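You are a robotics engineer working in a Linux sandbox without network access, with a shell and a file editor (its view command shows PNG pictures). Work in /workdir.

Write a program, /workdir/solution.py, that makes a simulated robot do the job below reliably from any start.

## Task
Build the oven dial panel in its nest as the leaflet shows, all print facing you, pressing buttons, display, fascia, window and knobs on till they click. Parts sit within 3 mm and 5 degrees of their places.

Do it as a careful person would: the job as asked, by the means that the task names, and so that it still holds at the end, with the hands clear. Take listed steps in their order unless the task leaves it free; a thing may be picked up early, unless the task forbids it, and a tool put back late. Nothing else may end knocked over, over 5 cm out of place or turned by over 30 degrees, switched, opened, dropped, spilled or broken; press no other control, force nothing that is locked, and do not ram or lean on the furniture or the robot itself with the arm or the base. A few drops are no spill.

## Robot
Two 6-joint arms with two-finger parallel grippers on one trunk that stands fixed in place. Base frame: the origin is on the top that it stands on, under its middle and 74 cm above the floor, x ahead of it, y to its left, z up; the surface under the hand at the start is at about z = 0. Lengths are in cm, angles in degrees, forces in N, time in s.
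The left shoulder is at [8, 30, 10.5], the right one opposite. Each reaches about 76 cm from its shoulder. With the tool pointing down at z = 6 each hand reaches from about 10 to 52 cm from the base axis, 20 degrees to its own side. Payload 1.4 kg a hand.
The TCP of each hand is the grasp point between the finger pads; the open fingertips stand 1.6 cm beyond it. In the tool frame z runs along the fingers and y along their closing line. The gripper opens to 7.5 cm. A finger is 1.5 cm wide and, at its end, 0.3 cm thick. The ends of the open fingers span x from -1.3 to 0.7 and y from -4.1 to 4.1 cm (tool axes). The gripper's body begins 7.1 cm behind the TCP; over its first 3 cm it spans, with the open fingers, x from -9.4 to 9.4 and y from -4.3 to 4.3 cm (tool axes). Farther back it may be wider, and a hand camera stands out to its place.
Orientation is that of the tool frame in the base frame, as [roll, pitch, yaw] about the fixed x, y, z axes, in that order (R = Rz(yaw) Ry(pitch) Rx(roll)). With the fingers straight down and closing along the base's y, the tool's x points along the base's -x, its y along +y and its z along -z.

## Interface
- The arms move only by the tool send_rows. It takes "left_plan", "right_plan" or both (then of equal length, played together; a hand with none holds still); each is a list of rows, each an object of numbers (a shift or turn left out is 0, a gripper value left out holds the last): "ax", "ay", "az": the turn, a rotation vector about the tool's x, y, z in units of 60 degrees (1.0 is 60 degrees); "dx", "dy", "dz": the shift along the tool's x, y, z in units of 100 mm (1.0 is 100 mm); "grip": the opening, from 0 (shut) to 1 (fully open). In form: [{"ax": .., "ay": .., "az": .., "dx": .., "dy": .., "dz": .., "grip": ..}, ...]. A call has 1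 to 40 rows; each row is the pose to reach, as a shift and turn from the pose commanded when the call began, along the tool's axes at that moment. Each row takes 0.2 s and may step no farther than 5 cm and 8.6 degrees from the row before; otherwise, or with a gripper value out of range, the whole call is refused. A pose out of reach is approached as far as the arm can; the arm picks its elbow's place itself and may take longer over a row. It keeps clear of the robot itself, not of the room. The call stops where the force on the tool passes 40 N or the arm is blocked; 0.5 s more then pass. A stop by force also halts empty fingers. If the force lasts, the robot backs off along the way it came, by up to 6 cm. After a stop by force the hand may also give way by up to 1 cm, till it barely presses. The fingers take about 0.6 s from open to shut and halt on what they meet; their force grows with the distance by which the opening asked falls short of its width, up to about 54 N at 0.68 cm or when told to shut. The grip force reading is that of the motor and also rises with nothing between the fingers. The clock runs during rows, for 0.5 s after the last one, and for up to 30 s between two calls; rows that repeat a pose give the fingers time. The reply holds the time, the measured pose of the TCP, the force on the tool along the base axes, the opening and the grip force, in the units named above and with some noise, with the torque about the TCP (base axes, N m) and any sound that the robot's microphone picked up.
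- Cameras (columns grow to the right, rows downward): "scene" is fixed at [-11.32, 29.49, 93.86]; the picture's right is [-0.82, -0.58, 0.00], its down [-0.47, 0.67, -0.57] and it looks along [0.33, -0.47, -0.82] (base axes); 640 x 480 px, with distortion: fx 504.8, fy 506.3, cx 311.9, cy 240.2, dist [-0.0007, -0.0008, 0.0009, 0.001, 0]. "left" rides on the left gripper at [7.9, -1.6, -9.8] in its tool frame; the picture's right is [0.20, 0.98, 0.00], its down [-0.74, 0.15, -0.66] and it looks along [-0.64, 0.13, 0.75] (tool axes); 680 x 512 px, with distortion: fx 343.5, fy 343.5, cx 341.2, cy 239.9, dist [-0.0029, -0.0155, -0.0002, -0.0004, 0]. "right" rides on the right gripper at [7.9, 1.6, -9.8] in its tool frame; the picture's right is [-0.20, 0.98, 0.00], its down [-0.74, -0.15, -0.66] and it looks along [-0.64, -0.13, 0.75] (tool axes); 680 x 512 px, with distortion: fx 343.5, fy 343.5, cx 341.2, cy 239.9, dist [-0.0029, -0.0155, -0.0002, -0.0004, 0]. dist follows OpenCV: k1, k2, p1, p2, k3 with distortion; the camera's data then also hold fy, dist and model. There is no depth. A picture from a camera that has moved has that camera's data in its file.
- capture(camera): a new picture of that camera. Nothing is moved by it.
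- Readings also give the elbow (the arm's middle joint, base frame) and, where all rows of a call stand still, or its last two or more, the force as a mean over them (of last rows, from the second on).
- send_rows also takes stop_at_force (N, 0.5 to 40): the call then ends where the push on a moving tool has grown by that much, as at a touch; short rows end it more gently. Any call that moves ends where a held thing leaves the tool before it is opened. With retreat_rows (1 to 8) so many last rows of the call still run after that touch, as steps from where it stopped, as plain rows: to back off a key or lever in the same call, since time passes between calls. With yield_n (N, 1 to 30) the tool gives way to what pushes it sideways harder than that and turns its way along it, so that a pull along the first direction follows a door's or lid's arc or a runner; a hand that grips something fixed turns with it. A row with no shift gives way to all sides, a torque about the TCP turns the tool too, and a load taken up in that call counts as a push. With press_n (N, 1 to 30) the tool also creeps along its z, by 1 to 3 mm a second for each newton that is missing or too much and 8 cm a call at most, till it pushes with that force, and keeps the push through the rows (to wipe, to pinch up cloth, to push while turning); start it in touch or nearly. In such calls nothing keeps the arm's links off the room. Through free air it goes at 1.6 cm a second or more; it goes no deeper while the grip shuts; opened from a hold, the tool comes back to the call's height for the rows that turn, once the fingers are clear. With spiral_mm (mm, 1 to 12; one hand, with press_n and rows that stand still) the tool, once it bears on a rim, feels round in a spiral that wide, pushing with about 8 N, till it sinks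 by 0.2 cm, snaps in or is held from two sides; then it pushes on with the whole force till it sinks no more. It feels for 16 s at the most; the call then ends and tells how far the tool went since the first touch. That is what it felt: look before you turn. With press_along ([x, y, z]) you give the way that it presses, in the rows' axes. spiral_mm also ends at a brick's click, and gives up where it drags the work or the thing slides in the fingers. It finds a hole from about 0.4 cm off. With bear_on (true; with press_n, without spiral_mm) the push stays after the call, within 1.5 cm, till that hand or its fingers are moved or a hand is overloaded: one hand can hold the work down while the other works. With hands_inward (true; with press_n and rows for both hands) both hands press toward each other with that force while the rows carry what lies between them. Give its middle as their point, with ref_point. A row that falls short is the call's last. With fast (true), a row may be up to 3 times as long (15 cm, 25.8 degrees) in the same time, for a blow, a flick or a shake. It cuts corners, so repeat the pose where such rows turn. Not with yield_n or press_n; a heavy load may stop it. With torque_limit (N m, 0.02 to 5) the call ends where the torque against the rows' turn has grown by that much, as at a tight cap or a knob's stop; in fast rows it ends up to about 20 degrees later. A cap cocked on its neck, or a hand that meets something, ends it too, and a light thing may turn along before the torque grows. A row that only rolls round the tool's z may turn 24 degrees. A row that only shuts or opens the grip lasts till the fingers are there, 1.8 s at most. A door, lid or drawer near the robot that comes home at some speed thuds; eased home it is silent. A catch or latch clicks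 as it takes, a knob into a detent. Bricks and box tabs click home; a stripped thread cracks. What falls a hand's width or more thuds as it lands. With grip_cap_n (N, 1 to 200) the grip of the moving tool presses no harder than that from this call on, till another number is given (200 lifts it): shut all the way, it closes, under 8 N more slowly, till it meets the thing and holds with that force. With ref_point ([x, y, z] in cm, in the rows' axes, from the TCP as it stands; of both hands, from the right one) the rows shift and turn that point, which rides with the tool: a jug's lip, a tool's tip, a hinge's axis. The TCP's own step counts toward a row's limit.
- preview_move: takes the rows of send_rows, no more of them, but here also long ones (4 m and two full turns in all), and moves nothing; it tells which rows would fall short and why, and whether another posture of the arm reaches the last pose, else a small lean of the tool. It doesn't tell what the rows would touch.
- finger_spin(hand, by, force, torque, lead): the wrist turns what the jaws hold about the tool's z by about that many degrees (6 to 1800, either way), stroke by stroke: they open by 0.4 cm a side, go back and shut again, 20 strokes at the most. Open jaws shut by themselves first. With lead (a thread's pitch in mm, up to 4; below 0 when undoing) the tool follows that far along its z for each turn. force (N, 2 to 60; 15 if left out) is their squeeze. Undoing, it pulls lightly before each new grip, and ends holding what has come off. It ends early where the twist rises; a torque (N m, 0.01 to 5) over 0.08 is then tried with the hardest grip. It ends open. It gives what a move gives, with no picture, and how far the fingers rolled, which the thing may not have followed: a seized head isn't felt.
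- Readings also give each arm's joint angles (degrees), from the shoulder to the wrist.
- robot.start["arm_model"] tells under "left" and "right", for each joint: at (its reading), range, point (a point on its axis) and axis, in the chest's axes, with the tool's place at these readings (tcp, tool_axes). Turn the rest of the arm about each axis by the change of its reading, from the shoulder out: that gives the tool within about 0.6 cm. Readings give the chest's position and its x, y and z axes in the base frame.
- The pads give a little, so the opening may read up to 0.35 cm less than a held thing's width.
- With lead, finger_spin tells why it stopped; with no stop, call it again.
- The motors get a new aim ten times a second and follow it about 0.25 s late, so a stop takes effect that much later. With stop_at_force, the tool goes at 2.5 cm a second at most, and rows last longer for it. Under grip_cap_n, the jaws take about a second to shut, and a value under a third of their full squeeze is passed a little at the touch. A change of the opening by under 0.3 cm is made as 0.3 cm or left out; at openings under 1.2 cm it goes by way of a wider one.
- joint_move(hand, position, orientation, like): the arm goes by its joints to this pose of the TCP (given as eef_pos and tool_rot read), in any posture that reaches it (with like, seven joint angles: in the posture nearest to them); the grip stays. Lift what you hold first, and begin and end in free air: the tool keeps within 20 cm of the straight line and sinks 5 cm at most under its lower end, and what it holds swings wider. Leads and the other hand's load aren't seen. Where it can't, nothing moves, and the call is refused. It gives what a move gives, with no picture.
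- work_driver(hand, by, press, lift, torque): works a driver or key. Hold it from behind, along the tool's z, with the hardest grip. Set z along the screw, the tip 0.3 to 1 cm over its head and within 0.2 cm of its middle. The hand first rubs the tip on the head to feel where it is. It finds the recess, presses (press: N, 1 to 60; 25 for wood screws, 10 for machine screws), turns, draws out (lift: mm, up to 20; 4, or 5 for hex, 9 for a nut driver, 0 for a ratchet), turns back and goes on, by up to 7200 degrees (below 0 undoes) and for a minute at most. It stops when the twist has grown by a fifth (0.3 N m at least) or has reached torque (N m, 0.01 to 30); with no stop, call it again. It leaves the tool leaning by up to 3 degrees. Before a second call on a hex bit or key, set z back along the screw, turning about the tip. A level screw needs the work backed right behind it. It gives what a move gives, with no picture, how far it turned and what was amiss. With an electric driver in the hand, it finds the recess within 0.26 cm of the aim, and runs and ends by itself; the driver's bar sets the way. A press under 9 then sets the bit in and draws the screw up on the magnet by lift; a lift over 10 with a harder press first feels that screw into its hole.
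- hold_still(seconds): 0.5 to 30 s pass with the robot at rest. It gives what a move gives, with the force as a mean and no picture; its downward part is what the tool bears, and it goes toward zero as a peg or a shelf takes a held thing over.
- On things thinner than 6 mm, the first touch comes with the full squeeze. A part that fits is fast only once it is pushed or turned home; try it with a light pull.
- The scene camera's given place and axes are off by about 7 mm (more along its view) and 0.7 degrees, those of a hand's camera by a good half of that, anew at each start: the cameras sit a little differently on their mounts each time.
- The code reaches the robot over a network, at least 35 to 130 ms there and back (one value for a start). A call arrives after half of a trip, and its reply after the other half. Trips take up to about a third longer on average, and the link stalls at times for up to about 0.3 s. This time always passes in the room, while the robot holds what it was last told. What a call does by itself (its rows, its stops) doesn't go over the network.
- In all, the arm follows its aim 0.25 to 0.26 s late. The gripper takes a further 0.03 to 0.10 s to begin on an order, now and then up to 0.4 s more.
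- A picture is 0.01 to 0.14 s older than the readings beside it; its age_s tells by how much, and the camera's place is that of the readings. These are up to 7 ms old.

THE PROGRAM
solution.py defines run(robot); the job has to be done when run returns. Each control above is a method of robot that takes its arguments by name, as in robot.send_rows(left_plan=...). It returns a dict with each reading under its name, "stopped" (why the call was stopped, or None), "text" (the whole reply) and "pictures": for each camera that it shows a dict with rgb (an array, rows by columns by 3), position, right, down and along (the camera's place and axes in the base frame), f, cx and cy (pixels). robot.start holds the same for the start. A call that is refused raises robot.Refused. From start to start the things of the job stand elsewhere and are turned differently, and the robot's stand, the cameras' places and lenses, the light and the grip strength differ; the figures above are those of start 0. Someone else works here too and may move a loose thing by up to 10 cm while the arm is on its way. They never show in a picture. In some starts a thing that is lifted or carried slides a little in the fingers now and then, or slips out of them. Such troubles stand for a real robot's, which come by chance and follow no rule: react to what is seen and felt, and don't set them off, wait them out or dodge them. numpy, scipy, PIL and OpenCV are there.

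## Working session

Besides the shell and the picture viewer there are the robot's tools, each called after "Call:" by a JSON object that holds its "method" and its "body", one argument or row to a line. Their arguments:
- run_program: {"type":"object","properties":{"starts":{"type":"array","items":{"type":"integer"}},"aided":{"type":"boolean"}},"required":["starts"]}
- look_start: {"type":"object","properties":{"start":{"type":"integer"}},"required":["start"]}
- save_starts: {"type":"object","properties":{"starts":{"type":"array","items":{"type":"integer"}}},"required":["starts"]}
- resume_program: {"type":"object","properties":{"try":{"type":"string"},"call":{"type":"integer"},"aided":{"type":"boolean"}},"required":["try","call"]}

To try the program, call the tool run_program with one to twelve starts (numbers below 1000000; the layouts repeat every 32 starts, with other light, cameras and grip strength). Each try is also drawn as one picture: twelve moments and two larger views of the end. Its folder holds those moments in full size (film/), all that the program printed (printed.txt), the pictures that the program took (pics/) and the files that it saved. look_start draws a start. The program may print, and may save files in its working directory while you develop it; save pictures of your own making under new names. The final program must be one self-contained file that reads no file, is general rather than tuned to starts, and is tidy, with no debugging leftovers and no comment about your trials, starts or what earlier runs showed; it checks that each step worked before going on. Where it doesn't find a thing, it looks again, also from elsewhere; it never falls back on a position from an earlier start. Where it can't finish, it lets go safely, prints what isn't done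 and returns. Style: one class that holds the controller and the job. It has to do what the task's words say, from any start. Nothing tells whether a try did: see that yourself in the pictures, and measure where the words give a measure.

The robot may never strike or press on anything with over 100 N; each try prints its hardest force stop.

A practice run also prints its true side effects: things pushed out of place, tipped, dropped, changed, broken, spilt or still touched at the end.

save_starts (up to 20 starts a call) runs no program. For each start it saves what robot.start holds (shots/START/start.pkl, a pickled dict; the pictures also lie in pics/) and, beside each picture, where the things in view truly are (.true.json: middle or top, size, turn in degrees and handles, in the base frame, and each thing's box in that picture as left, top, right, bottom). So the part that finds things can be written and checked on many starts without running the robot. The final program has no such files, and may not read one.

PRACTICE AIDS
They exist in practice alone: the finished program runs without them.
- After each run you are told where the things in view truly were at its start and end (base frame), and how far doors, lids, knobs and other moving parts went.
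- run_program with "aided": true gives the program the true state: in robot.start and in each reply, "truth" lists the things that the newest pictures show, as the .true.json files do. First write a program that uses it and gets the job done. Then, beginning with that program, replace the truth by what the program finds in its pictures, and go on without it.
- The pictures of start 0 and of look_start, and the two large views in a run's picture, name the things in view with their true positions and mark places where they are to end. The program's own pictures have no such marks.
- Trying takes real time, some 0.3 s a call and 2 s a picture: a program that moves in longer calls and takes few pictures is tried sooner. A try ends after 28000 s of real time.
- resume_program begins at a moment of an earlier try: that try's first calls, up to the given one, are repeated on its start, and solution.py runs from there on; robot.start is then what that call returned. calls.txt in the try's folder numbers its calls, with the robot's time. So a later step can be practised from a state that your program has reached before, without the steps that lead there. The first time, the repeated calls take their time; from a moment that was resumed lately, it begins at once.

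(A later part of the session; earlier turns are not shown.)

Call:
{"method": "run_program", "body": {
  "starts": [108,109,110,111,112,113,114,115,116,117,118,119]
}}

```text
start 108: the program ran to its end; ended at 1058 s after 582 calls; force stops 0; side effects: none; picture: runs/029_start108/film.png
truly, at the start (base frame, cm): grey back plate middle [19.4, 62.0, 1.4], turned 97.0 degrees; dial board middle [32.0, 33.5, 3.0], turned -171.0 degrees; brass spacer middle [23.1, 2.7, 1.3], turned -101.0 degrees; brass spacer middle [22.4, -1.0, 1.3], turned -101.0 degrees; brass spacer middle [21.7, -4.7, 1.3], turned -101.0 degrees; brass spacer middle [20.9, -8.5, 1.3], turned -101.0 degrees; red button middle [15.7, -8.0, 1.3], turned -101.0 degrees; orange button middle [18.0, 3.7, 1.3], turned -101.0 degrees; yellow button middle [14.1, -15.9, 1.3], turned -101.0 degrees; white button middle [16.5, -4.1, 1.3], turned -101.0 degrees; blue button middle [14.9, -11.9, 1.3], turned -101.0 degrees; green button middle [17.3, -0.2, 1.3], turned -101.0 degrees; silver-topped knob middle [20.1, -12.5, 1.3], turned -101.0 degrees; silver-topped knob middle [19.2, -17.1, 1.3], turned -101.0 degrees; black fascia middle [52.0, -8.8, 1.7], turned 13.0 degrees; display window middle [42.2, 54.4, 1.4], turned -92.0 degrees
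truly, at the end (base frame, cm): grey back plate middle [28.5, 24.5, 2.2], turned -90.0 degrees; dial board middle [28.4, 24.5, 4.6], turned -90.0 degrees; red button middle [28.4, 32.2, 4.4], turned -27.0 degrees; orange button middle [28.4, 30.4, 4.4], turned -132.0 degrees; yellow button middle [28.4, 28.6, 4.4], turned 153.0 degrees; white button middle [28.4, 20.4, 4.4], turned -29.0 degrees; blue button middle [28.4, 18.6, 4.4], turned -161.0 degrees; green button middle [28.4, 16.8, 4.4], turned -116.0 degrees; silver-topped knob middle [28.4, 35.1, 5.9], turned -87.0 degrees; silver-topped knob middle [28.4, 13.9, 5.9], turned -147.0 degrees; digit display middle [28.4, 24.5, 3.8], turned -90.0 degrees; black fascia middle [28.5, 24.5, 3.3], turned -90.0 degrees; display window middle [28.5, 24.5, 5.2], turned -90.0 degrees; board rest middle [38.6, 59.0, 0.7], turned -92.0 degrees; leaflet middle [59.3, 28.8, 13.3], turned -85.0 degrees; panel parts tray middle [18.6, -6.6, 0.6], turned -101.0 degrees

start 109: the program ran to its end; ended at 680 s after 201 calls; force stops 0; side effects: none; picture: runs/029_start109/film.png
truly, at the start (base frame, cm): grey back plate middle [17.2, 46.5, 1.4], turned -98.0 degrees; dial board middle [37.3, 58.6, 3.1], turned -78.0 degrees; brass spacer middle [30.2, -0.2, 1.3], turned -90.0 degrees; brass spacer middle [30.1, -4.0, 1.3], turned -90.0 degrees; brass spacer middle [30.1, -7.8, 1.3], turned -90.0 degrees; brass spacer middle [30.1, -11.6, 1.3], turned -90.0 degrees; red button middle [24.9, -12.2, 1.3], turned -90.0 degrees; orange button middle [25.0, -0.2, 1.3], turned -90.0 degrees; yellow button middle [24.8, -20.2, 1.3], turned -90.0 degrees; white button middle [24.9, -8.2, 1.3],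 turned -90.0 degrees; blue button middle [24.9, -16.2, 1.3], turned -90.0 degrees; green button middle [24.9, -4.2, 1.3], turned -90.0 degrees; silver-topped knob middle [30.1, -15.7, 1.3], turned -90.0 degrees; silver-topped knob middle [30.0, -20.4, 1.3], turned -90.0 degrees; digit display middle [41.9, 21.0, 0.6], turned 123.0 degrees; black fascia middle [52.4, -15.9, 1.7], turned -52.0 degrees
truly, at the end (base frame, cm): grey back plate middle [17.2, 46.5, 1.4], turned -98.0 degrees; dial board middle [37.3, 58.6, 3.1], turned -78.0 degrees; brass spacer middle [30.2, -0.2, 1.3], turned -90.0 degrees; brass spacer middle [30.1, -4.0, 1.3], turned -90.0 degrees; brass spacer middle [30.1, -7.8, 1.3], turned -90.0 degrees; brass spacer middle [30.1, -11.6, 1.3], turned -90.0 degrees; red button middle [24.9, -12.2, 1.3], turned -90.0 degrees; orange button middle [25.0, -0.2, 1.3], turned -90.0 degrees; yellow button middle [24.8, -20.2, 1.3], turned -90.0 degrees; white button middle [24.9, -8.2, 1.3], turned -90.0 degrees; blue button middle [24.9, -16.2, 1.3], turned -90.0 degrees; green button middle [24.9, -4.2, 1.3], turned -90.0 degrees; silver-topped knob middle [30.1, -15.7, 1.3], turned -90.0 degrees; silver-topped knob middle [30.0, -20.4, 1.3], turned -90.0 degrees; digit display middle [41.9, 21.0, 0.6], turned 123.0 degrees; black fascia middle [52.4, -15.9, 1.7], turned -52.0 degrees
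FAILED RuntimeError('hitches') 17 left
H:there is no way to take the plate; H:there is no way to take the plate; H:there is no way to take the plate; H:there is no way to take the plate; H:there is no way to take the plate; H:there is no way to take the plate; H:there is no way to take the plate

start 110: the program ran to its end; ended at 1383 s after 864 calls; force stops 0; side effects: none; picture: runs/029_start110/film.png
truly, at the start (base frame, cm): grey back plate middle [16.1, 7.2, 1.4], turned 90.0 degrees; dial board middle [31.3, 14.8, 1.9], turned 72.0 degrees; brass spacer middle [27.3, -46.4, 1.3], turned -88.0 degrees; brass spacer middle [27.4, -50.2, 1.3], turned -88.0 degrees; brass spacer middle [27.5, -54.0, 1.3], turned -88.0 degrees; brass spacer middle [27.6, -57.8, 1.3], turned -88.0 degrees; red button middle [22.4, -58.6, 1.3], turned -88.0 degrees; orange button middle [22.1, -46.6, 1.3], turned -88.0 degrees; yellow button middle [22.6, -66.6, 1.3], turned -88.0 degrees; white button middle [22.3, -54.6, 1.3], turned -88.0 degrees; blue button middle [22.5, -62.6, 1.3], turned -88.0 degrees; green button middle [22.2, -50.6, 1.3], turned -88.0 degrees; silver-topped knob middle [27.7, -61.9, 1.3], turned -88.0 degrees; silver-topped knob middle [27.8, -66.6, 1.3], turned -88.0 degrees; black fascia middle [16.6, -78.3, 1.7], turned -2.0 degrees; display window middle [44.2, 3.8, 1.4], turned -94.0 degrees
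truly, at the end (base frame, cm): grey back plate middle [28.5, -25.5, 2.2], turned -90.0 degrees; dial board middle [28.4, -25.6, 4.6], turned -90.0 degrees; red button middle [28.4, -17.9, 4.4], turned -29.0 degrees; white button middle [28.4, -29.7, 4.4], turned -28.0 degrees; blue button middle [28.4, -31.5, 4.4], turned -119.0 degrees; silver-topped knob middle [28.4, -36.2, 5.9], turned -29.0 degrees; silver-topped knob middle [28.4, -15.0, 5.9], turned -27.0 degrees; black fascia middle [28.5, -25.5, 3.3], turned -90.0 degrees; display window middle [28.5, -25.5, 5.2], turned -90.0 degrees; panel parts tray middle [25.0, -56.5, 0.6], turned -88.0 degrees; pink parts rack middle [30.0, 67.5, 0.8], turned -90.0 degrees; leaflet middle [49.1, -27.2, 13.3], turned -93.0 degrees
H:the board slipped out of the fingers; slid knob

start 111: the program ran to its end; ended at 1284 s after 657 calls; force stops 0; side effects: none; picture: runs/029_start111/film.png
truly, at the start (base frame, cm): grey back plate middle [17.8, 49.5, 1.4], turned 73.0 degrees; dial board middle [33.5, 47.7, 3.1], turned -92.0 degrees; brass spacer middle [27.4, -9.2, 1.3], turned -93.0 degrees; brass spacer middle [27.2, -13.0, 1.3], turned -93.0 degrees; brass spacer middle [27.0, -16.8, 1.3], turned -93.0 degrees; brass spacer middle [26.8, -20.6, 1.3], turned -93.0 degrees; red button middle [21.6, -20.9, 1.3], turned -93.0 degrees; orange button middle [22.2, -9.0, 1.3], turned -93.0 degrees; yellow button middle [21.2, -28.9, 1.3], turned -93.0 degrees; white button middle [21.8, -16.9, 1.3], turned -93.0 degrees; blue button middle [21.4, -24.9, 1.3], turned -93.0 degrees; green button middle [22.0, -12.9, 1.3], turned -93.0 degrees; silver-topped knob middle [26.6, -24.7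, 1.3], turned -93.0 degrees; silver-topped knob middle [26.4, -29.4, 1.3], turned -93.0 degrees; digit display middle [50.8, 48.1, 0.6], turned 118.0 degrees; black fascia middle [53.0, -25.7, 1.7], turned 82.0 degrees
truly, at the end (base frame, cm): grey back plate middle [28.5, 14.5, 2.2], turned -90.0 degrees; dial board middle [28.5, 14.4, 4.6], turned -90.0 degrees; red button middle [28.4, 22.1, 4.4], turned -139.0 degrees; orange button middle [28.4, 20.3, 4.4], turned -108.0 degrees; yellow button middle [28.5, 18.5, 4.4], turned -48.0 degrees; white button middle [28.5, 10.3, 4.4], turned 146.0 degrees; blue button middle [28.5, 8.5, 4.4], turned 74.0 degrees; green button middle [28.5, 6.7, 4.4], turned 179.0 degrees; silver-topped knob middle [28.4, 25.0, 5.9], turned 26.0 degrees; silver-topped knob middle [28.5, 3.8, 5.9], turned 87.0 degrees; digit display middle [28.5, 14.4, 3.8], turned -90.0 degrees; black fascia middle [28.5, 14.5, 3.3], turned -90.0 degrees; display window middle [28.5, 14.5, 5.2], turned -90.0 degrees; board rest middle [36.5, 47.6, 0.7], turned -92.0 degrees; panel parts tray middle [24.3, -19.1, 0.6], turned -93.0 degrees; leaflet middle [59.5, 21.5, 13.3], turned -82.0 degrees
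H:the spacer isn't where it was

start 112: the program ran to its end; ended at 960 s after 542 calls; force stops 0; side effects: none; picture: runs/029_start112/film.png
truly, at the start (base frame, cm): grey back plate middle [26.5, 56.0, 1.4], turned -90.0 degrees; dial board middle [17.6, 53.8, 1.7], turned -101.0 degrees; brass spacer middle [17.9, 4.9, 1.3], turned -62.0 degrees; brass spacer middle [19.7, 1.6, 1.3], turned -62.0 degrees; brass spacer middle [21.5, -1.7, 1.3], turned -62.0 degrees; brass spacer middle [23.3, -5.1, 1.3], turned -62.0 degrees; red button middle [19.0, -8.1, 1.3], turned -62.0 degrees; orange button middle [13.3, 2.5, 1.3], turned -62.0 degrees; yellow button middle [22.8, -15.1, 1.3], turned -62.0 degrees; white button middle [17.1, -4.6, 1.3], turned -62.0 degrees; blue button middle [20.9, -11.6, 1.3], turned -62.0 degrees; green button middle [15.2, -1.0, 1.3], turned -62.0 degrees; silver-topped knob middle [25.2, -8.7, 1.3], turned -62.0 degrees; silver-topped knob middle [27.5, -12.8, 1.3], turned -62.0 degrees; digit display middle [37.6, 46.5, 1.3], turned 96.0 degrees; black fascia middle [45.7, -10.7, 1.7], turned 136.0 degrees
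truly, at the end (base frame, cm): grey back plate middle [28.5, 24.5, 2.2], turned -90.0 degrees; dial board middle [28.4, 24.4, 4.6], turned -90.0 degrees; red button middle [28.4, 32.1, 4.4], turned 14.0 degrees; orange button middle [28.4, 30.3, 4.4], turned -76.0 degrees; yellow button middle [28.4, 28.5, 4.4], turned 178.0 degrees; white button middle [28.4, 20.3, 4.4], turned 15.0 degrees; blue button middle [28.4, 18.5, 4.4], turned -123.0 degrees; green button middle [28.4, 16.7, 4.4], turned -77.0 degrees; silver-topped knob middle [28.4, 35.0, 5.9], turned -1.0 degrees; silver-topped knob middle [28.4, 13.8, 5.9], turned 103.0 degrees; digit display middle [28.4, 24.4, 3.8], turned -90.0 degrees; black fascia middle [28.5, 24.5, 3.3], turned -90.0 degrees; display window middle [28.5, 24.5, 5.2], turned -90.0 degrees; board rest middle [39.5, 54.5, 0.7], turned -90.0 degrees; leaflet middle [58.1, 25.0, 13.3], turned -86.0 degrees; panel parts tray middle [20.3, -5.1, 0.6], turned -62.0 degrees
replan display

start 113: the program ran to its end; ended at 1048 s after 582 calls; force stops 0; side effects: none; picture: runs/029_start113/film.png
truly, at the start (base frame, cm): grey back plate middle [19.2, 8.5, 1.4], turned 107.0 degrees; dial board middle [32.6, 7.8, 3.1], turned -91.0 degrees; brass spacer middle [20.7, -54.4, 1.3], turned -60.0 degrees; red button middle [16.5, -57.6, 1.3], turned -60.0 degrees; orange button middle [10.4, -47.2, 1.3], turned -60.0 degrees; yellow button middle [20.5, -64.5, 1.3], turned -60.0 degrees; white button middle [14.5, -54.1, 1.3], turned -60.0 degrees; blue button middle [18.5, -61.0, 1.3], turned -60.0 degrees; green button middle [12.4, -50.6, 1.3], turned -60.0 degrees; silver-topped knob middle [22.7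, -58.0, 1.3], turned -60.0 degrees; silver-topped knob middle [25.1, -62.1, 1.3], turned -60.0 degrees; digit display middle [54.6, 12.6, 0.6], turned 112.0 degrees; black fascia middle [43.7, -56.4, 1.7], turned -121.0 degrees; display window middle [39.3, 3.1, 1.4], turned -91.0 degrees; leaflet middle [58.0, -16.9, 13.3], turned -97.0 degrees; board rest middle [35.6, 7.7, 0.7], turned -91.0 degrees
truly, at the end (base frame, cm): grey back plate middle [28.5, -20.5, 2.2], turned -90.0 degrees; dial board middle [28.5, -20.4, 4.6], turned -90.0 degrees; brass spacer middle [29.8, -10.4, 2.0], turned 1.0 degrees; brass spacer middle [27.0, -10.4, 2.0], turned 1.0 degrees; red button middle [28.4, -12.7, 4.4], turned 15.0 degrees; orange button middle [28.4, -14.5, 4.4], turned 106.0 degrees; yellow button middle [28.4, -16.3, 4.4], turned 106.0 degrees; white button middle [28.5, -24.5, 4.4], turned -2.0 degrees; blue button middle [28.5, -26.3, 4.4], turned -75.0 degrees; green button middle [28.5, -28.1, 4.4], turned -75.0 degrees; silver-topped knob middle [28.4, -9.8, 5.9], turned 1.0 degrees; silver-topped knob middle [28.5, -31.0, 5.9], turned 1.0 degrees; digit display middle [28.5, -20.4, 3.8], turned -90.0 degrees; black fascia middle [28.5, -20.5, 3.3], turned -90.0 degrees; display window middle [28.5, -20.5, 5.2], turned -90.0 degrees; panel parts tray middle [17.7, -54.5, 0.6], turned -60.0 degrees
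H:the white isn't where it was

start 114: the program ran to its end; ended at 1167 s after 616 calls; force stops 0; side effects: none; picture: runs/029_start114/film.png
truly, at the start (base frame, cm): grey back plate middle [18.4, 52.9, 1.4], turned -102.0 degrees; dial board middle [46.2, 57.3, 2.6], turned 161.0 degrees; brass spacer middle [31.7, -8.4, 1.3], turned -92.0 degrees; brass spacer middle [31.6, -12.2, 1.3], turned -92.0 degrees; brass spacer middle [31.4, -16.0, 1.3], turned -92.0 degrees; brass spacer middle [31.3, -19.8, 1.3], turned -92.0 degrees; red button middle [26.1, -20.2, 1.3], turned -92.0 degrees; orange button middle [26.5, -8.2, 1.3], turned -92.0 degrees; yellow button middle [25.8, -28.2, 1.3], turned -92.0 degrees; white button middle [26.2, -16.2, 1.3], turned -92.0 degrees; blue button middle [25.9, -24.2, 1.3], turned -92.0 degrees; green button middle [26.4, -12.2, 1.3], turned -92.0 degrees; silver-topped knob middle [31.1, -23.9, 1.3], turned -92.0 degrees; silver-topped knob middle [31.0, -28.6, 1.3], turned -92.0 degrees; digit display middle [38.1, 32.3, 0.6], turned 113.0 degrees; black fascia middle [46.4, -22.7, 1.7], turned -80.0 degrees
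truly, at the end (base frame, cm): grey back plate middle [28.5, 14.5, 2.2], turned -90.0 degrees; dial board middle [28.5, 14.4, 4.6], turned -90.0 degrees; red button middle [28.5, 22.1, 4.4], turned 12.0 degrees; orange button middle [28.5, 20.3, 4.4], turned -153.0 degrees; yellow button middle [28.5, 18.5, 4.4], turned -48.0 degrees; white button middle [28.5, 10.3, 4.4], turned -135.0 degrees; blue button middle [28.5, 8.5, 4.4], turned -106.0 degrees; green button middle [28.5, 6.7, 4.4], turned 148.0 degrees; silver-topped knob middle [28.5, 25.0, 5.9], turned 43.0 degrees; digit display middle [28.5, 14.5, 3.8], turned -90.0 degrees; black fascia middle [28.5, 14.5, 3.3], turned -90.0 degrees; display window middle [28.5, 14.5, 5.2], turned -90.0 degrees; board rest middle [40.6, 48.8, 0.7], turned -91.0 degrees; panel parts tray middle [28.7, -18.3, 0.6], turned -92.0 degrees

start 115: the program ran to its end; ended at 1106 s after 604 calls; force stops 0; side effects: none; picture: runs/029_start115/film.png
truly, at the start (base frame, cm): dial board middle [35.7, 16.3, 3.1], turned -91.0 degrees; brass spacer middle [20.5, -38.1, 1.3], turned -92.0 degrees; brass spacer middle [20.4, -41.9, 1.3], turned -92.0 degrees; brass spacer middle [20.3, -45.7, 1.3], turned -92.0 degrees; brass spacer middle [20.1, -49.5, 1.3], turned -92.0 degrees; red button middle [14.9, -49.9, 1.3], turned -92.0 degrees; orange button middle [15.3, -37.9, 1.3], turned -92.0 degrees; yellow button middle [14.7, -57.9, 1.3], turned -92.0 degrees; white button middle [15.0, -45.9, 1.3], turned -92.0 degrees; blue button middle [14.8, -53.9, 1.3], turned -92.0 degrees; green button middle [15.2, -41.9, 1.3], turned -92.0 degrees; silver-topped knob middle [20.0, -53.6, 1.3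], turned -92.0 degrees; silver-topped knob middle [19.9, -58.3, 1.3], turned -92.0 degrees; digit display middle [47.5, 27.0, 0.6], turned 148.0 degrees; black fascia middle [36.1, -39.1, 1.7], turned -117.0 degrees; display window middle [42.4, 11.7, 1.4], turned -91.0 degrees
truly, at the end (base frame, cm): grey back plate middle [28.5, -15.5, 2.2], turned -90.0 degrees; silver-topped knob middle [28.5, -26.2, 5.9], turned -32.0 degrees; silver-topped knob middle [28.5, -5.0, 5.9], turned 58.0 degrees; black fascia middle [28.5, -15.5, 3.3], turned -90.0 degrees; display window middle [28.5, -15.5, 5.2], turned -90.0 degrees; panel parts tray middle [17.6, -48.0, 0.6], turned -92.0 degrees; board rest middle [38.7, 16.3, 0.7], turned -91.0 degrees; pink parts rack middle [30.0, 77.5, 0.8], turned -90.0 degrees; leaflet middle [58.3, -20.8, 13.3], turned -83.0 degrees
slid window

start 116: the program ran to its end; ended at 1280 s after 715 calls; force stops 0; side effects: none; picture: runs/029_start116/film.png
truly, at the start (base frame, cm): grey back plate middle [17.8, 48.5, 1.4], turned 73.0 degrees; dial board middle [35.1, 48.8, 3.1], turned -84.0 degrees; brass spacer middle [33.9, -10.3, 1.3], turned -94.0 degrees; brass spacer middle [33.7, -14.1, 1.3], turned -94.0 degrees; brass spacer middle [33.4, -17.9, 1.3], turned -94.0 degrees; brass spacer middle [33.1, -21.7, 1.3], turned -94.0 degrees; red button middle [27.9, -21.9, 1.3], turned -94.0 degrees; orange button middle [28.7, -9.9, 1.3], turned -94.0 degrees; yellow button middle [27.3, -29.9, 1.3], turned -94.0 degrees; white button middle [28.2, -17.9, 1.3], turned -94.0 degrees; blue button middle [27.6, -25.9, 1.3], turned -94.0 degrees; green button middle [28.5, -13.9, 1.3], turned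 -94.0 degrees; silver-topped knob middle [32.8, -25.8, 1.3], turned -94.0 degrees; silver-topped knob middle [32.5, -30.5, 1.3], turned -94.0 degrees; digit display middle [54.4, 41.8, 0.6], turned -81.0 degrees; black fascia middle [52.1, -23.3, 1.7], turned 70.0 degrees
truly, at the end (base frame, cm): grey back plate middle [28.5, 14.5, 2.2], turned -90.0 degrees; dial board middle [28.6, 14.4, 4.6], turned -90.0 degrees; red button middle [28.5, 22.1, 4.4], turned 12.0 degrees; orange button middle [28.5, 20.3, 4.4], turned 161.0 degrees; yellow button middle [28.5, 18.5, 4.4], turned -68.0 degrees; white button middle [28.6, 10.3, 4.4], turned 55.0 degrees; blue button middle [28.6, 8.5, 4.4], turned -110.0 degrees; silver-topped knob middle [28.5, 25.0, 5.9], turned 12.0 degrees; silver-topped knob middle [28.6, 3.8, 5.9], turned -2.0 degrees; digit display middle [28.6, 14.4, 3.9], turned -91.0 degrees; black fascia middle [28.5, 14.5, 3.3], turned -90.0 degrees; display window middle [28.5, 14.5, 5.2], turned -90.0 degrees; board rest middle [38.1, 49.1, 0.7], turned -84.0 degrees; panel parts tray middle [30.6, -20.1, 0.6], turned -94.0 degrees

start 117: the program ran to its end; ended at 1006 s after 561 calls; force stops 0; side effects: none; picture: runs/029_start117/film.png
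truly, at the start (base frame, cm): grey back plate middle [14.7, -4.4, 1.4], turned -94.0 degrees; dial board middle [37.2, 4.1, 3.1], turned -96.0 degrees; brass spacer middle [20.3, -48.6, 1.3], turned -85.0 degrees; brass spacer middle [20.6, -52.4, 1.3], turned -85.0 degrees; brass spacer middle [20.9, -56.2, 1.3], turned -85.0 degrees; brass spacer middle [21.2, -60.0, 1.3], turned -85.0 degrees; red button middle [16.1, -61.0, 1.3], turned -85.0 degrees; orange button middle [15.1, -49.0, 1.3], turned -85.0 degrees; yellow button middle [16.8, -69.0, 1.3], turned -85.0 degrees; white button middle [15.7, -57.0, 1.3], turned -85.0 degrees; blue button middle [16.4, -65.0, 1.3], turned -85.0 degrees; green button middle [15.4, -53.0, 1.3], turned -85.0 degrees; silver-topped knob middle [21.6, -64.0, 1.3], turned -85.0 degrees; silver-topped knob middle [22.0, -68.7, 1.3], turned -85.0 degrees; digit display middle [51.0, 17.7, 0.6], turned -54.0 degrees; black fascia middle [35.7, -61.9, 1.7], turned 115.0 degrees
truly, at the end (base frame, cm): grey back plate middle [28.5, -25.5, 2.2], turned -90.0 degrees; dial board middle [28.5, -25.5, 4.6], turned -90.0 degrees; red button middle [28.5, -17.8, 4.4], turned -11.0 degrees; orange button middle [28.5, -19.6, 4.4], turned 65.0 degrees; white button middle [28.5, -29.6, 4.4], turned -11.0 degrees; blue button middle [28.5, -31.4, 4.4], turned -101.0 degrees; green button middle [28.5, -33.2, 4.4], turned -100.0 degrees; silver-topped knob middle [28.5, -36.1, 5.9], turned -25.0 degrees; silver-topped knob middle [28.5, -14.9, 5.9], turned -11.0 degrees; digit display middle [28.5, -25.5, 3.8], turned -90.0 degrees; black fascia middle [28.5, -25.5, 3.3], turned -90.0 degrees; display window middle [28.5, -25.5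, 5.2], turned -90.0 degrees; panel parts tray middle [18.5, -58.8, 0.6], turned -85.0 degrees; pink parts rack middle [30.0, 67.5, 0.8], turned -90.0 degrees; leaflet middle [53.9, -25.8, 13.3], turned -87.0 degrees
slid knob

start 118: the program ran to its end; ended at 1244 s after 675 calls; force stops 0; side effects: none; picture: runs/029_start118/film.png
truly, at the start (base frame, cm): grey back plate middle [16.2, 60.3, 1.4], turned 59.0 degrees; dial board middle [31.6, 32.8, 2.9], turned 149.0 degrees; brass spacer middle [29.4, 3.0, 1.3], turned -101.0 degrees; brass spacer middle [28.7, -0.7, 1.3], turned -101.0 degrees; brass spacer middle [27.9, -4.5, 1.3], turned -101.0 degrees; brass spacer middle [27.2, -8.2, 1.3], turned -101.0 degrees; red button middle [22.0, -7.7, 1.3], turned -101.0 degrees; orange button middle [24.3, 4.0, 1.3], turned -101.0 degrees; yellow button middle [20.4, -15.6, 1.3], turned -101.0 degrees; white button middle [22.8, -3.8, 1.3], turned -101.0 degrees; blue button middle [21.2, -11.7, 1.3], turned -101.0 degrees; green button middle [23.6, 0.1, 1.3], turned -101.0 degrees; silver-topped knob middle [26.4, -12.2, 1.3], turned -101.0 degrees; silver-topped knob middle [25.5, -16.8, 1.3], turned -101.0 degrees; digit display middle [40.9, 58.8, 0.9], turned -55.0 degrees; black fascia middle [43.8, -20.8, 1.7], turned -99.0 degrees
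truly, at the end (base frame, cm): grey back plate middle [28.5, 24.5, 2.2], turned -90.0 degrees; dial board middle [28.4, 24.4, 4.6], turned -90.0 degrees; white button middle [28.4, 20.3, 4.4], turned -112.0 degrees; blue button middle [28.4, 18.5, 4.4], turned -175.0 degrees; green button middle [28.4, 16.7, 4.4], turned -130.0 degrees; silver-topped knob middle [28.4, 35.0, 5.9], turned -130.0 degrees; silver-topped knob middle [28.4, 13.8, 5.9], turned 124.0 degrees; digit display middle [28.4, 24.5, 3.9], turned -90.0 degrees; black fascia middle [28.5, 24.5, 3.3], turned -90.0 degrees; display window middle [28.5, 24.5, 5.2], turned -90.0 degrees; board rest middle [41.2, 56.4, 0.7], turned -75.0 degrees; leaflet middle [56.4, 21.7, 13.3], turned -89.0 degrees; panel parts tray middle [24.9, -6.3, 0.6], turned -101.0 degrees
H:the white isn't where it was; replan display

start 119: the program ran to its end; ended at 1147 s after 598 calls; force stops 0; side effects: none; picture: runs/029_start119/film.png
truly, at the start (base frame, cm): grey back plate middle [16.8, 58.5, 1.4], turned -66.0 degrees; dial board middle [33.3, 22.2, 2.8], turned -104.0 degrees; brass spacer middle [19.0, 4.8, 1.3], turned -84.0 degrees; brass spacer middle [19.4, 1.0, 1.3], turned -84.0 degrees; brass spacer middle [19.8, -2.8, 1.3], turned -84.0 degrees; brass spacer middle [20.2, -6.6, 1.3], turned -84.0 degrees; red button middle [15.1, -7.7, 1.3], turned -84.0 degrees; orange button middle [13.8, 4.2, 1.3], turned -84.0 degrees; yellow button middle [15.9, -15.7, 1.3], turned -84.0 degrees; white button middle [14.7, -3.7, 1.3], turned -84.0 degrees; blue button middle [15.5, -11.7, 1.3], turned -84.0 degrees; green button middle [14.3, 0.2, 1.3], turned -84.0 degrees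; silver-topped knob middle [20.6, -10.7, 1.3], turned -84.0 degrees; silver-topped knob middle [21.1, -15.3, 1.3], turned -84.0 degrees; digit display middle [53.7, 62.6, 0.6], turned 160.0 degrees; black fascia middle [43.6, -6.1, 1.7], turned 95.0 degrees
truly, at the end (base frame, cm): grey back plate middle [28.5, 24.5, 2.2], turned -90.0 degrees; dial board middle [28.4, 24.6, 4.6], turned -90.0 degrees; red button middle [28.4, 32.3, 4.4], turned -29.0 degrees; orange button middle [28.4, 30.5, 4.4], turned -100.0 degrees; yellow button middle [28.4, 28.7, 4.4], turned 170.0 degrees; white button middle [28.4, 20.5, 4.4], turned -9.0 degrees; blue button middle [28.4, 18.7, 4.4], turned -128.0 degrees; green button middle [28.4, 16.9, 4.4], turned -100.0 degrees; silver-topped knob middle [28.4, 35.2, 5.9], turned -39.0 degrees; silver-topped knob middle [28.4, 14.0, 5.9], turned -114.0 degrees; digit display middle [28.4, 24.6, 3.8], turned -90.0 degrees; black fascia middle [28.5, 24.5, 3.3], turned -90.0 degrees; display window middle [28.5, 24.5, 5.2], turned -90.0 degrees; board rest middle [40.5, 51.9, 0.7], turned -85.0 degrees; leaflet middle [58.9, 28.2, 13.3], turned -90.0 degrees
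H:the red isn't where it was; slid blue; slid knob
```

```bash
cd /workdir; python dev/digest.py 029; head -c 1500 runs/029_start109/log.txt; grep -h mount runs/029_start*/log.txt | tr '\n' ' '
```

```text
108: S ~boa pla:-0 spa:0 spa:-1 spa:-2 spa:-2 boa:-1 red:-0*+ ora:-0*+ yel:1*+ whi:-1*+ blu:-0*+ gre:1* dis:7*+ ~fas fas:4+*+ win:1+*+ kno:1* kno:-1*+ calls 582 real 1794 cpu 111
109: S ! is no way to take the plate! S ! is no way to take the plate! S ! is no way to take the plate! S ! is no way to take the plate! S ! is no way to take the plate! S ! is no way to take the plate! S ! is no way to take the plate! calls 201 real 1272 cpu 337
110: S pla:1=-0.16 spa:-1 spa:-1 spa:-1=-0.18 spa:-1 ~boa !d slipped out of the fingers! S boa:-1 red:-0* ora:0* yel:-0* whi:-0* blu:-1* gre:0* dis:6*+ fas:4*+ ~win win:1*+ kno:0* kno:1* calls 864 real 2503 cpu 175
111: S pla:-1=-0.15 spa:0 !he spacer isn't where it was! S spa:-1 spa:-2 spa:-0 boa:-0 red:-1*+ ora:0* ~yel yel:0*+ whi:1* blu:1*+ gre:0* ~dis dis:6+,6*+ ~fas fas:0+*+ win:0+*+ ~kno kno:1* kno:1*+ calls 657 real 2090 cpu 158
112: S pla:-0=-0.15 spa:-1 spa:-1=-0.15 spa:-0 spa:-1 boa:0 red:0*+ ora:-0*+ yel:1* whi:-0*+ blu:-1*+ gre:-0*+ dis:7*+ ~fas fas:-1+*+ win:0+*+ kno:1* kno:-1*+ calls 542 real 1701 cpu 103
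113: S pla:1=-0.15 spa:-2 spa:-0 spa:-2=-0.21 spa:-3 boa:-1 red:-2*+ ora:-0*+ yel:-0*+ !the white isn't where it was! S whi:-0*+ blu:1+++,-3* gre:0*+ ~dis dis:6*+ fas:1+*+ win:1+*+ kno:-0*+ kno:-1*+ calls 582 real 1907 cpu 145
114: S pla:-1=-0.16 spa:-2 spa:22 spa:-0 spa:-1 ~boa boa:-1 ~red red:0* ora:-0* ~yel yel:0*+ whi:0*+ blu:-1*+ gre:-0* dis:7*+ ~fas fas:1*+ win:1+*+ ~kno kno:-1*+ kno:-0* calls 616 real 1843 cpu 117
115: S ~pla pla:-0 spa:-1 spa:-2 spa:-1 spa:-2 ~boa boa:-0 red:0*+ ora:1* yel:0* whi:0* blu:-0* gre:0* ~dis dis:7+,6*+ fas:0+*+ ~win win:0+*+ kno:1* kno:1* calls 604 real 1914 cpu 122
116: S pla:-1 spa:-0 spa:-0 spa:-1 spa:-1 boa:-0 ~red red:-0* ora:0* ~yel yel:-2* whi:0* blu:-0*+ gre:-1* ~dis dis:9+,7*+=0.26 ~fas fas:7* win:0+*+ ~kno kno:-0*=0.17 kno:10+,10+,10+,10+,10*+ calls 715 real 2372 cpu 175
117: S pla:-1 spa:-0 spa:-1 spa:-1 spa:0 boa:0 red:-0* ora:1* yel:0* whi:0* blu:-0* gre:1* ~dis dis:7*+ fas:-0+*+=-0.17 ~win win:1*+ kno:-1*+ kno:-1* calls 561 real 1780 cpu 105
118: S ~boa pla:-0 spa:-1 spa:-1 spa:-2 spa:-0 boa:5 red:0* ora:0* yel:-1* !the white isn't where it was! S whi:0* blu:-0* gre:0* dis:6*+ ~fas fas:4+*+ win:1+*+ kno:1*+ kno:-1* calls 675 real 2077 cpu 158
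119: S ~boa pla:-1=-0.15 spa:-1=-0.15 spa:-1=-0.16 spa:-0 spa:-0 boa:-0 !the red isn't where it was! S red:-1* ora:0*+ yel:1* whi:0* blu:0*+ gre:1* ~dis dis:7*+ ~fas fas:4*+ win:0+*+ kno:1*+ kno:0*+ calls 598 real 1987 cpu 143
mount s0.90
mount s0.78
SURVEY call 0 shot 0
  leaflet 55.2,23.1,-87 c165 s0; tray 27.7,-10.3,-90 c65 s82; rest 40.6,59.2,-79 c59 s62; plate 17.4,46.6,-98 c73 s65; fascia 52.5,-15.9,-52 c69 s76; board 37.6,58.6,-78 c53 s64; window 45.1,55.6,-79 c65 s92; display 42.3,21.2,123 c87 s73; knob 30.0,-20.4,0 c63 s70; knob 30.1,-15.7,0 c47 s65; red 24.9,-12.1,0 c81 s90; orange 25.0,0.0,0 c65 s86; yellow 24.8,-20.1,-0 c83 s81; white 24.9,-8.0,0 c74 s93; blue 24.8,-16.1,0 c84 s76; green 25.0,-4.0,0 c83 s83; spacer 30.0,-11.6,0 c73 s74; spacer 29.9,-8.0,0 c69 s75; spacer 30.1,-3.9,-0 c66 s78; spacer 30.0,-11.5,-0 c32 s74
STEP plate [0. 0. 0.] call 27 clock 86.2 real 375 cpu 59
HITCH there is no way to take the plate call 27 shot 11 in build>advance>plan
SURVEY call 27 shot 11
  leaflet 55.2,23.1,-87 c165 s0; tray 27.7,-10.2,-90 c67 s81; rest 40.6,59.2,-78 c57 s61; plate 17.4,46.5,-98 c73 s66; fascia 52.5,-15.9,-52 c70 s75; board 37.6,58.6,-78 c52 s64; window 45.2,55.6,-79 c65 s86; display 42.3,21.3,123 c87 s70; knob 30.0,-20.4,0 c65 s71; knob 30.2,-15.6,-0 c41 s66; red 25.0,-12.0,0 c82 s91; orange 25.1,-0.0,0 c63 s92; yellow 24.8,-20.1,0 c84 s81; white 24.9,-8.0,0 c74 s91; blue 24.8,-16.1,0 c83 s74; green 25.0,-4.0,0 c82 s81; spacer 30.1,-7.7,-0 c67 s73; spacer 30.1,-11.5,-0 c73 s71; spacer 30.2,-3.9,-0 c70 s74; spacer 30.2,-0.1,0 c51 s79
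STEP plate [0. 0. 0.] call 56 clock 186.8 real 529 cpu 102
HITCH there is no way to take the plate call 56 shot 22 in build>advance>plan
SURVEY call 5mount s0.88 mount s0.97 mount s0.90 mount s0.78 mount s0.97 mount s0.89 mount s0.93 mount s0.71 mount s0.87 mount s0.83 mount s0.90 mount s0.79 mount s0.78 mount s0.85 mount s0.95 mount s0.78 mount s0.87 mount s0.69 mount s0.93 mount s0.72 mount s0.87 mount s0.89 mount s0.88 mount s0.97 
```

```bash
cd /workdir; ls; ls src dev runs | head -150; wc -l src/*; cat build.sh
```

```text
build.sh
dev
pics
runs
shots
solution.py
src
src_old
src_v1
src_v2a
src_v2b
start0
view
dev:
cases.py
core.py
data.py
dbg.py
digest.py
e1.py
e2.py
e3.py
e4.py
e5.py
e6.py
ed.py
hooks.py
kin.py
ml.py
mm.py
mock.py
mock_fall.py
mont.py
nest_d.pkl
ortho0.py
pm.py
pushes.py
rv.py
scores.py
slides.py
slids.py
states.sh
sv.py
t.py
t2.py
t_a.py
t_board.py
t_c2.py
t_c3.py
t_cal.py
t_ctl.py
t_ctl2.py
t_ctl3.py
t_d.py
t_det.py
t_err.py
t_fall.py
t_fing.py
t_m.py
t_nest.py
t_opt.py
t_ortho.py
t_plate.py
t_prev.py
t_sag.py
t_share.py
t_sv.py
t_v.py
t_w.py
t_wb.py
t_wr.py
unused.py
x1.py
xlib.py

runs:
002_start1
004_start0
005_start0
006_start3
006_start8
007_start0
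007_start5
008_start0
008_start5
009_start10
010_start11
010_start14
010_start16
010_start2
010_start24
010_start26
010_start29
010_start7
011_start0
011_start14
012_start0
012_start14
012_start2
012_start5
013_start0
013_start1
013_start12
013_start2
013_start24
013_start26
013_start29
013_start3
013_start4
013_start6
013_start7
013_start9
014_start0
014_start24
014_start4
014_start7
015_start7
016_start6
017_start33
017_start34
017_start39
017_start56
019_start33
019_start34
019_start39
019_start69
020_start72
020_start74
020_start75
020_start77
020_start78
020_start79
020_start80
020_start81
020_start82
020_start83
020_start84
020_start85
021_start82
022_start82
023_start10
023_start15
023_start16
023_start5
024_start67
024_start70
024_start73
024_start86
024_start87
024_start89
024_start90
024_start91
024_start92
024_start93
024_start94
024_start95
025_start85
026_start85
027_start85
028_start100
028_start101
028_start102
028_start103
  138 src/a_geo.py
  133 src/b_shapes.py
  245 src/c_parts.py
  248 src/d_vision.py
  349 src/e_map.py
  234 src/f_move.py
  226 src/g_plan.py
  249 src/h_job.py
 1822 total
#!/bin/sh
# build.sh [final | extra.py]
cd /workdir; if [ "$1" = final ]; then cat src/*.py | grep -v '# DEV$' > solution.py; else cat src/*.py dev/hooks.py $1 > solution.py; fi; python -c "import ast;ast.parse(open('/workdir/solution.py').read())"; wc -l solution.py
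```

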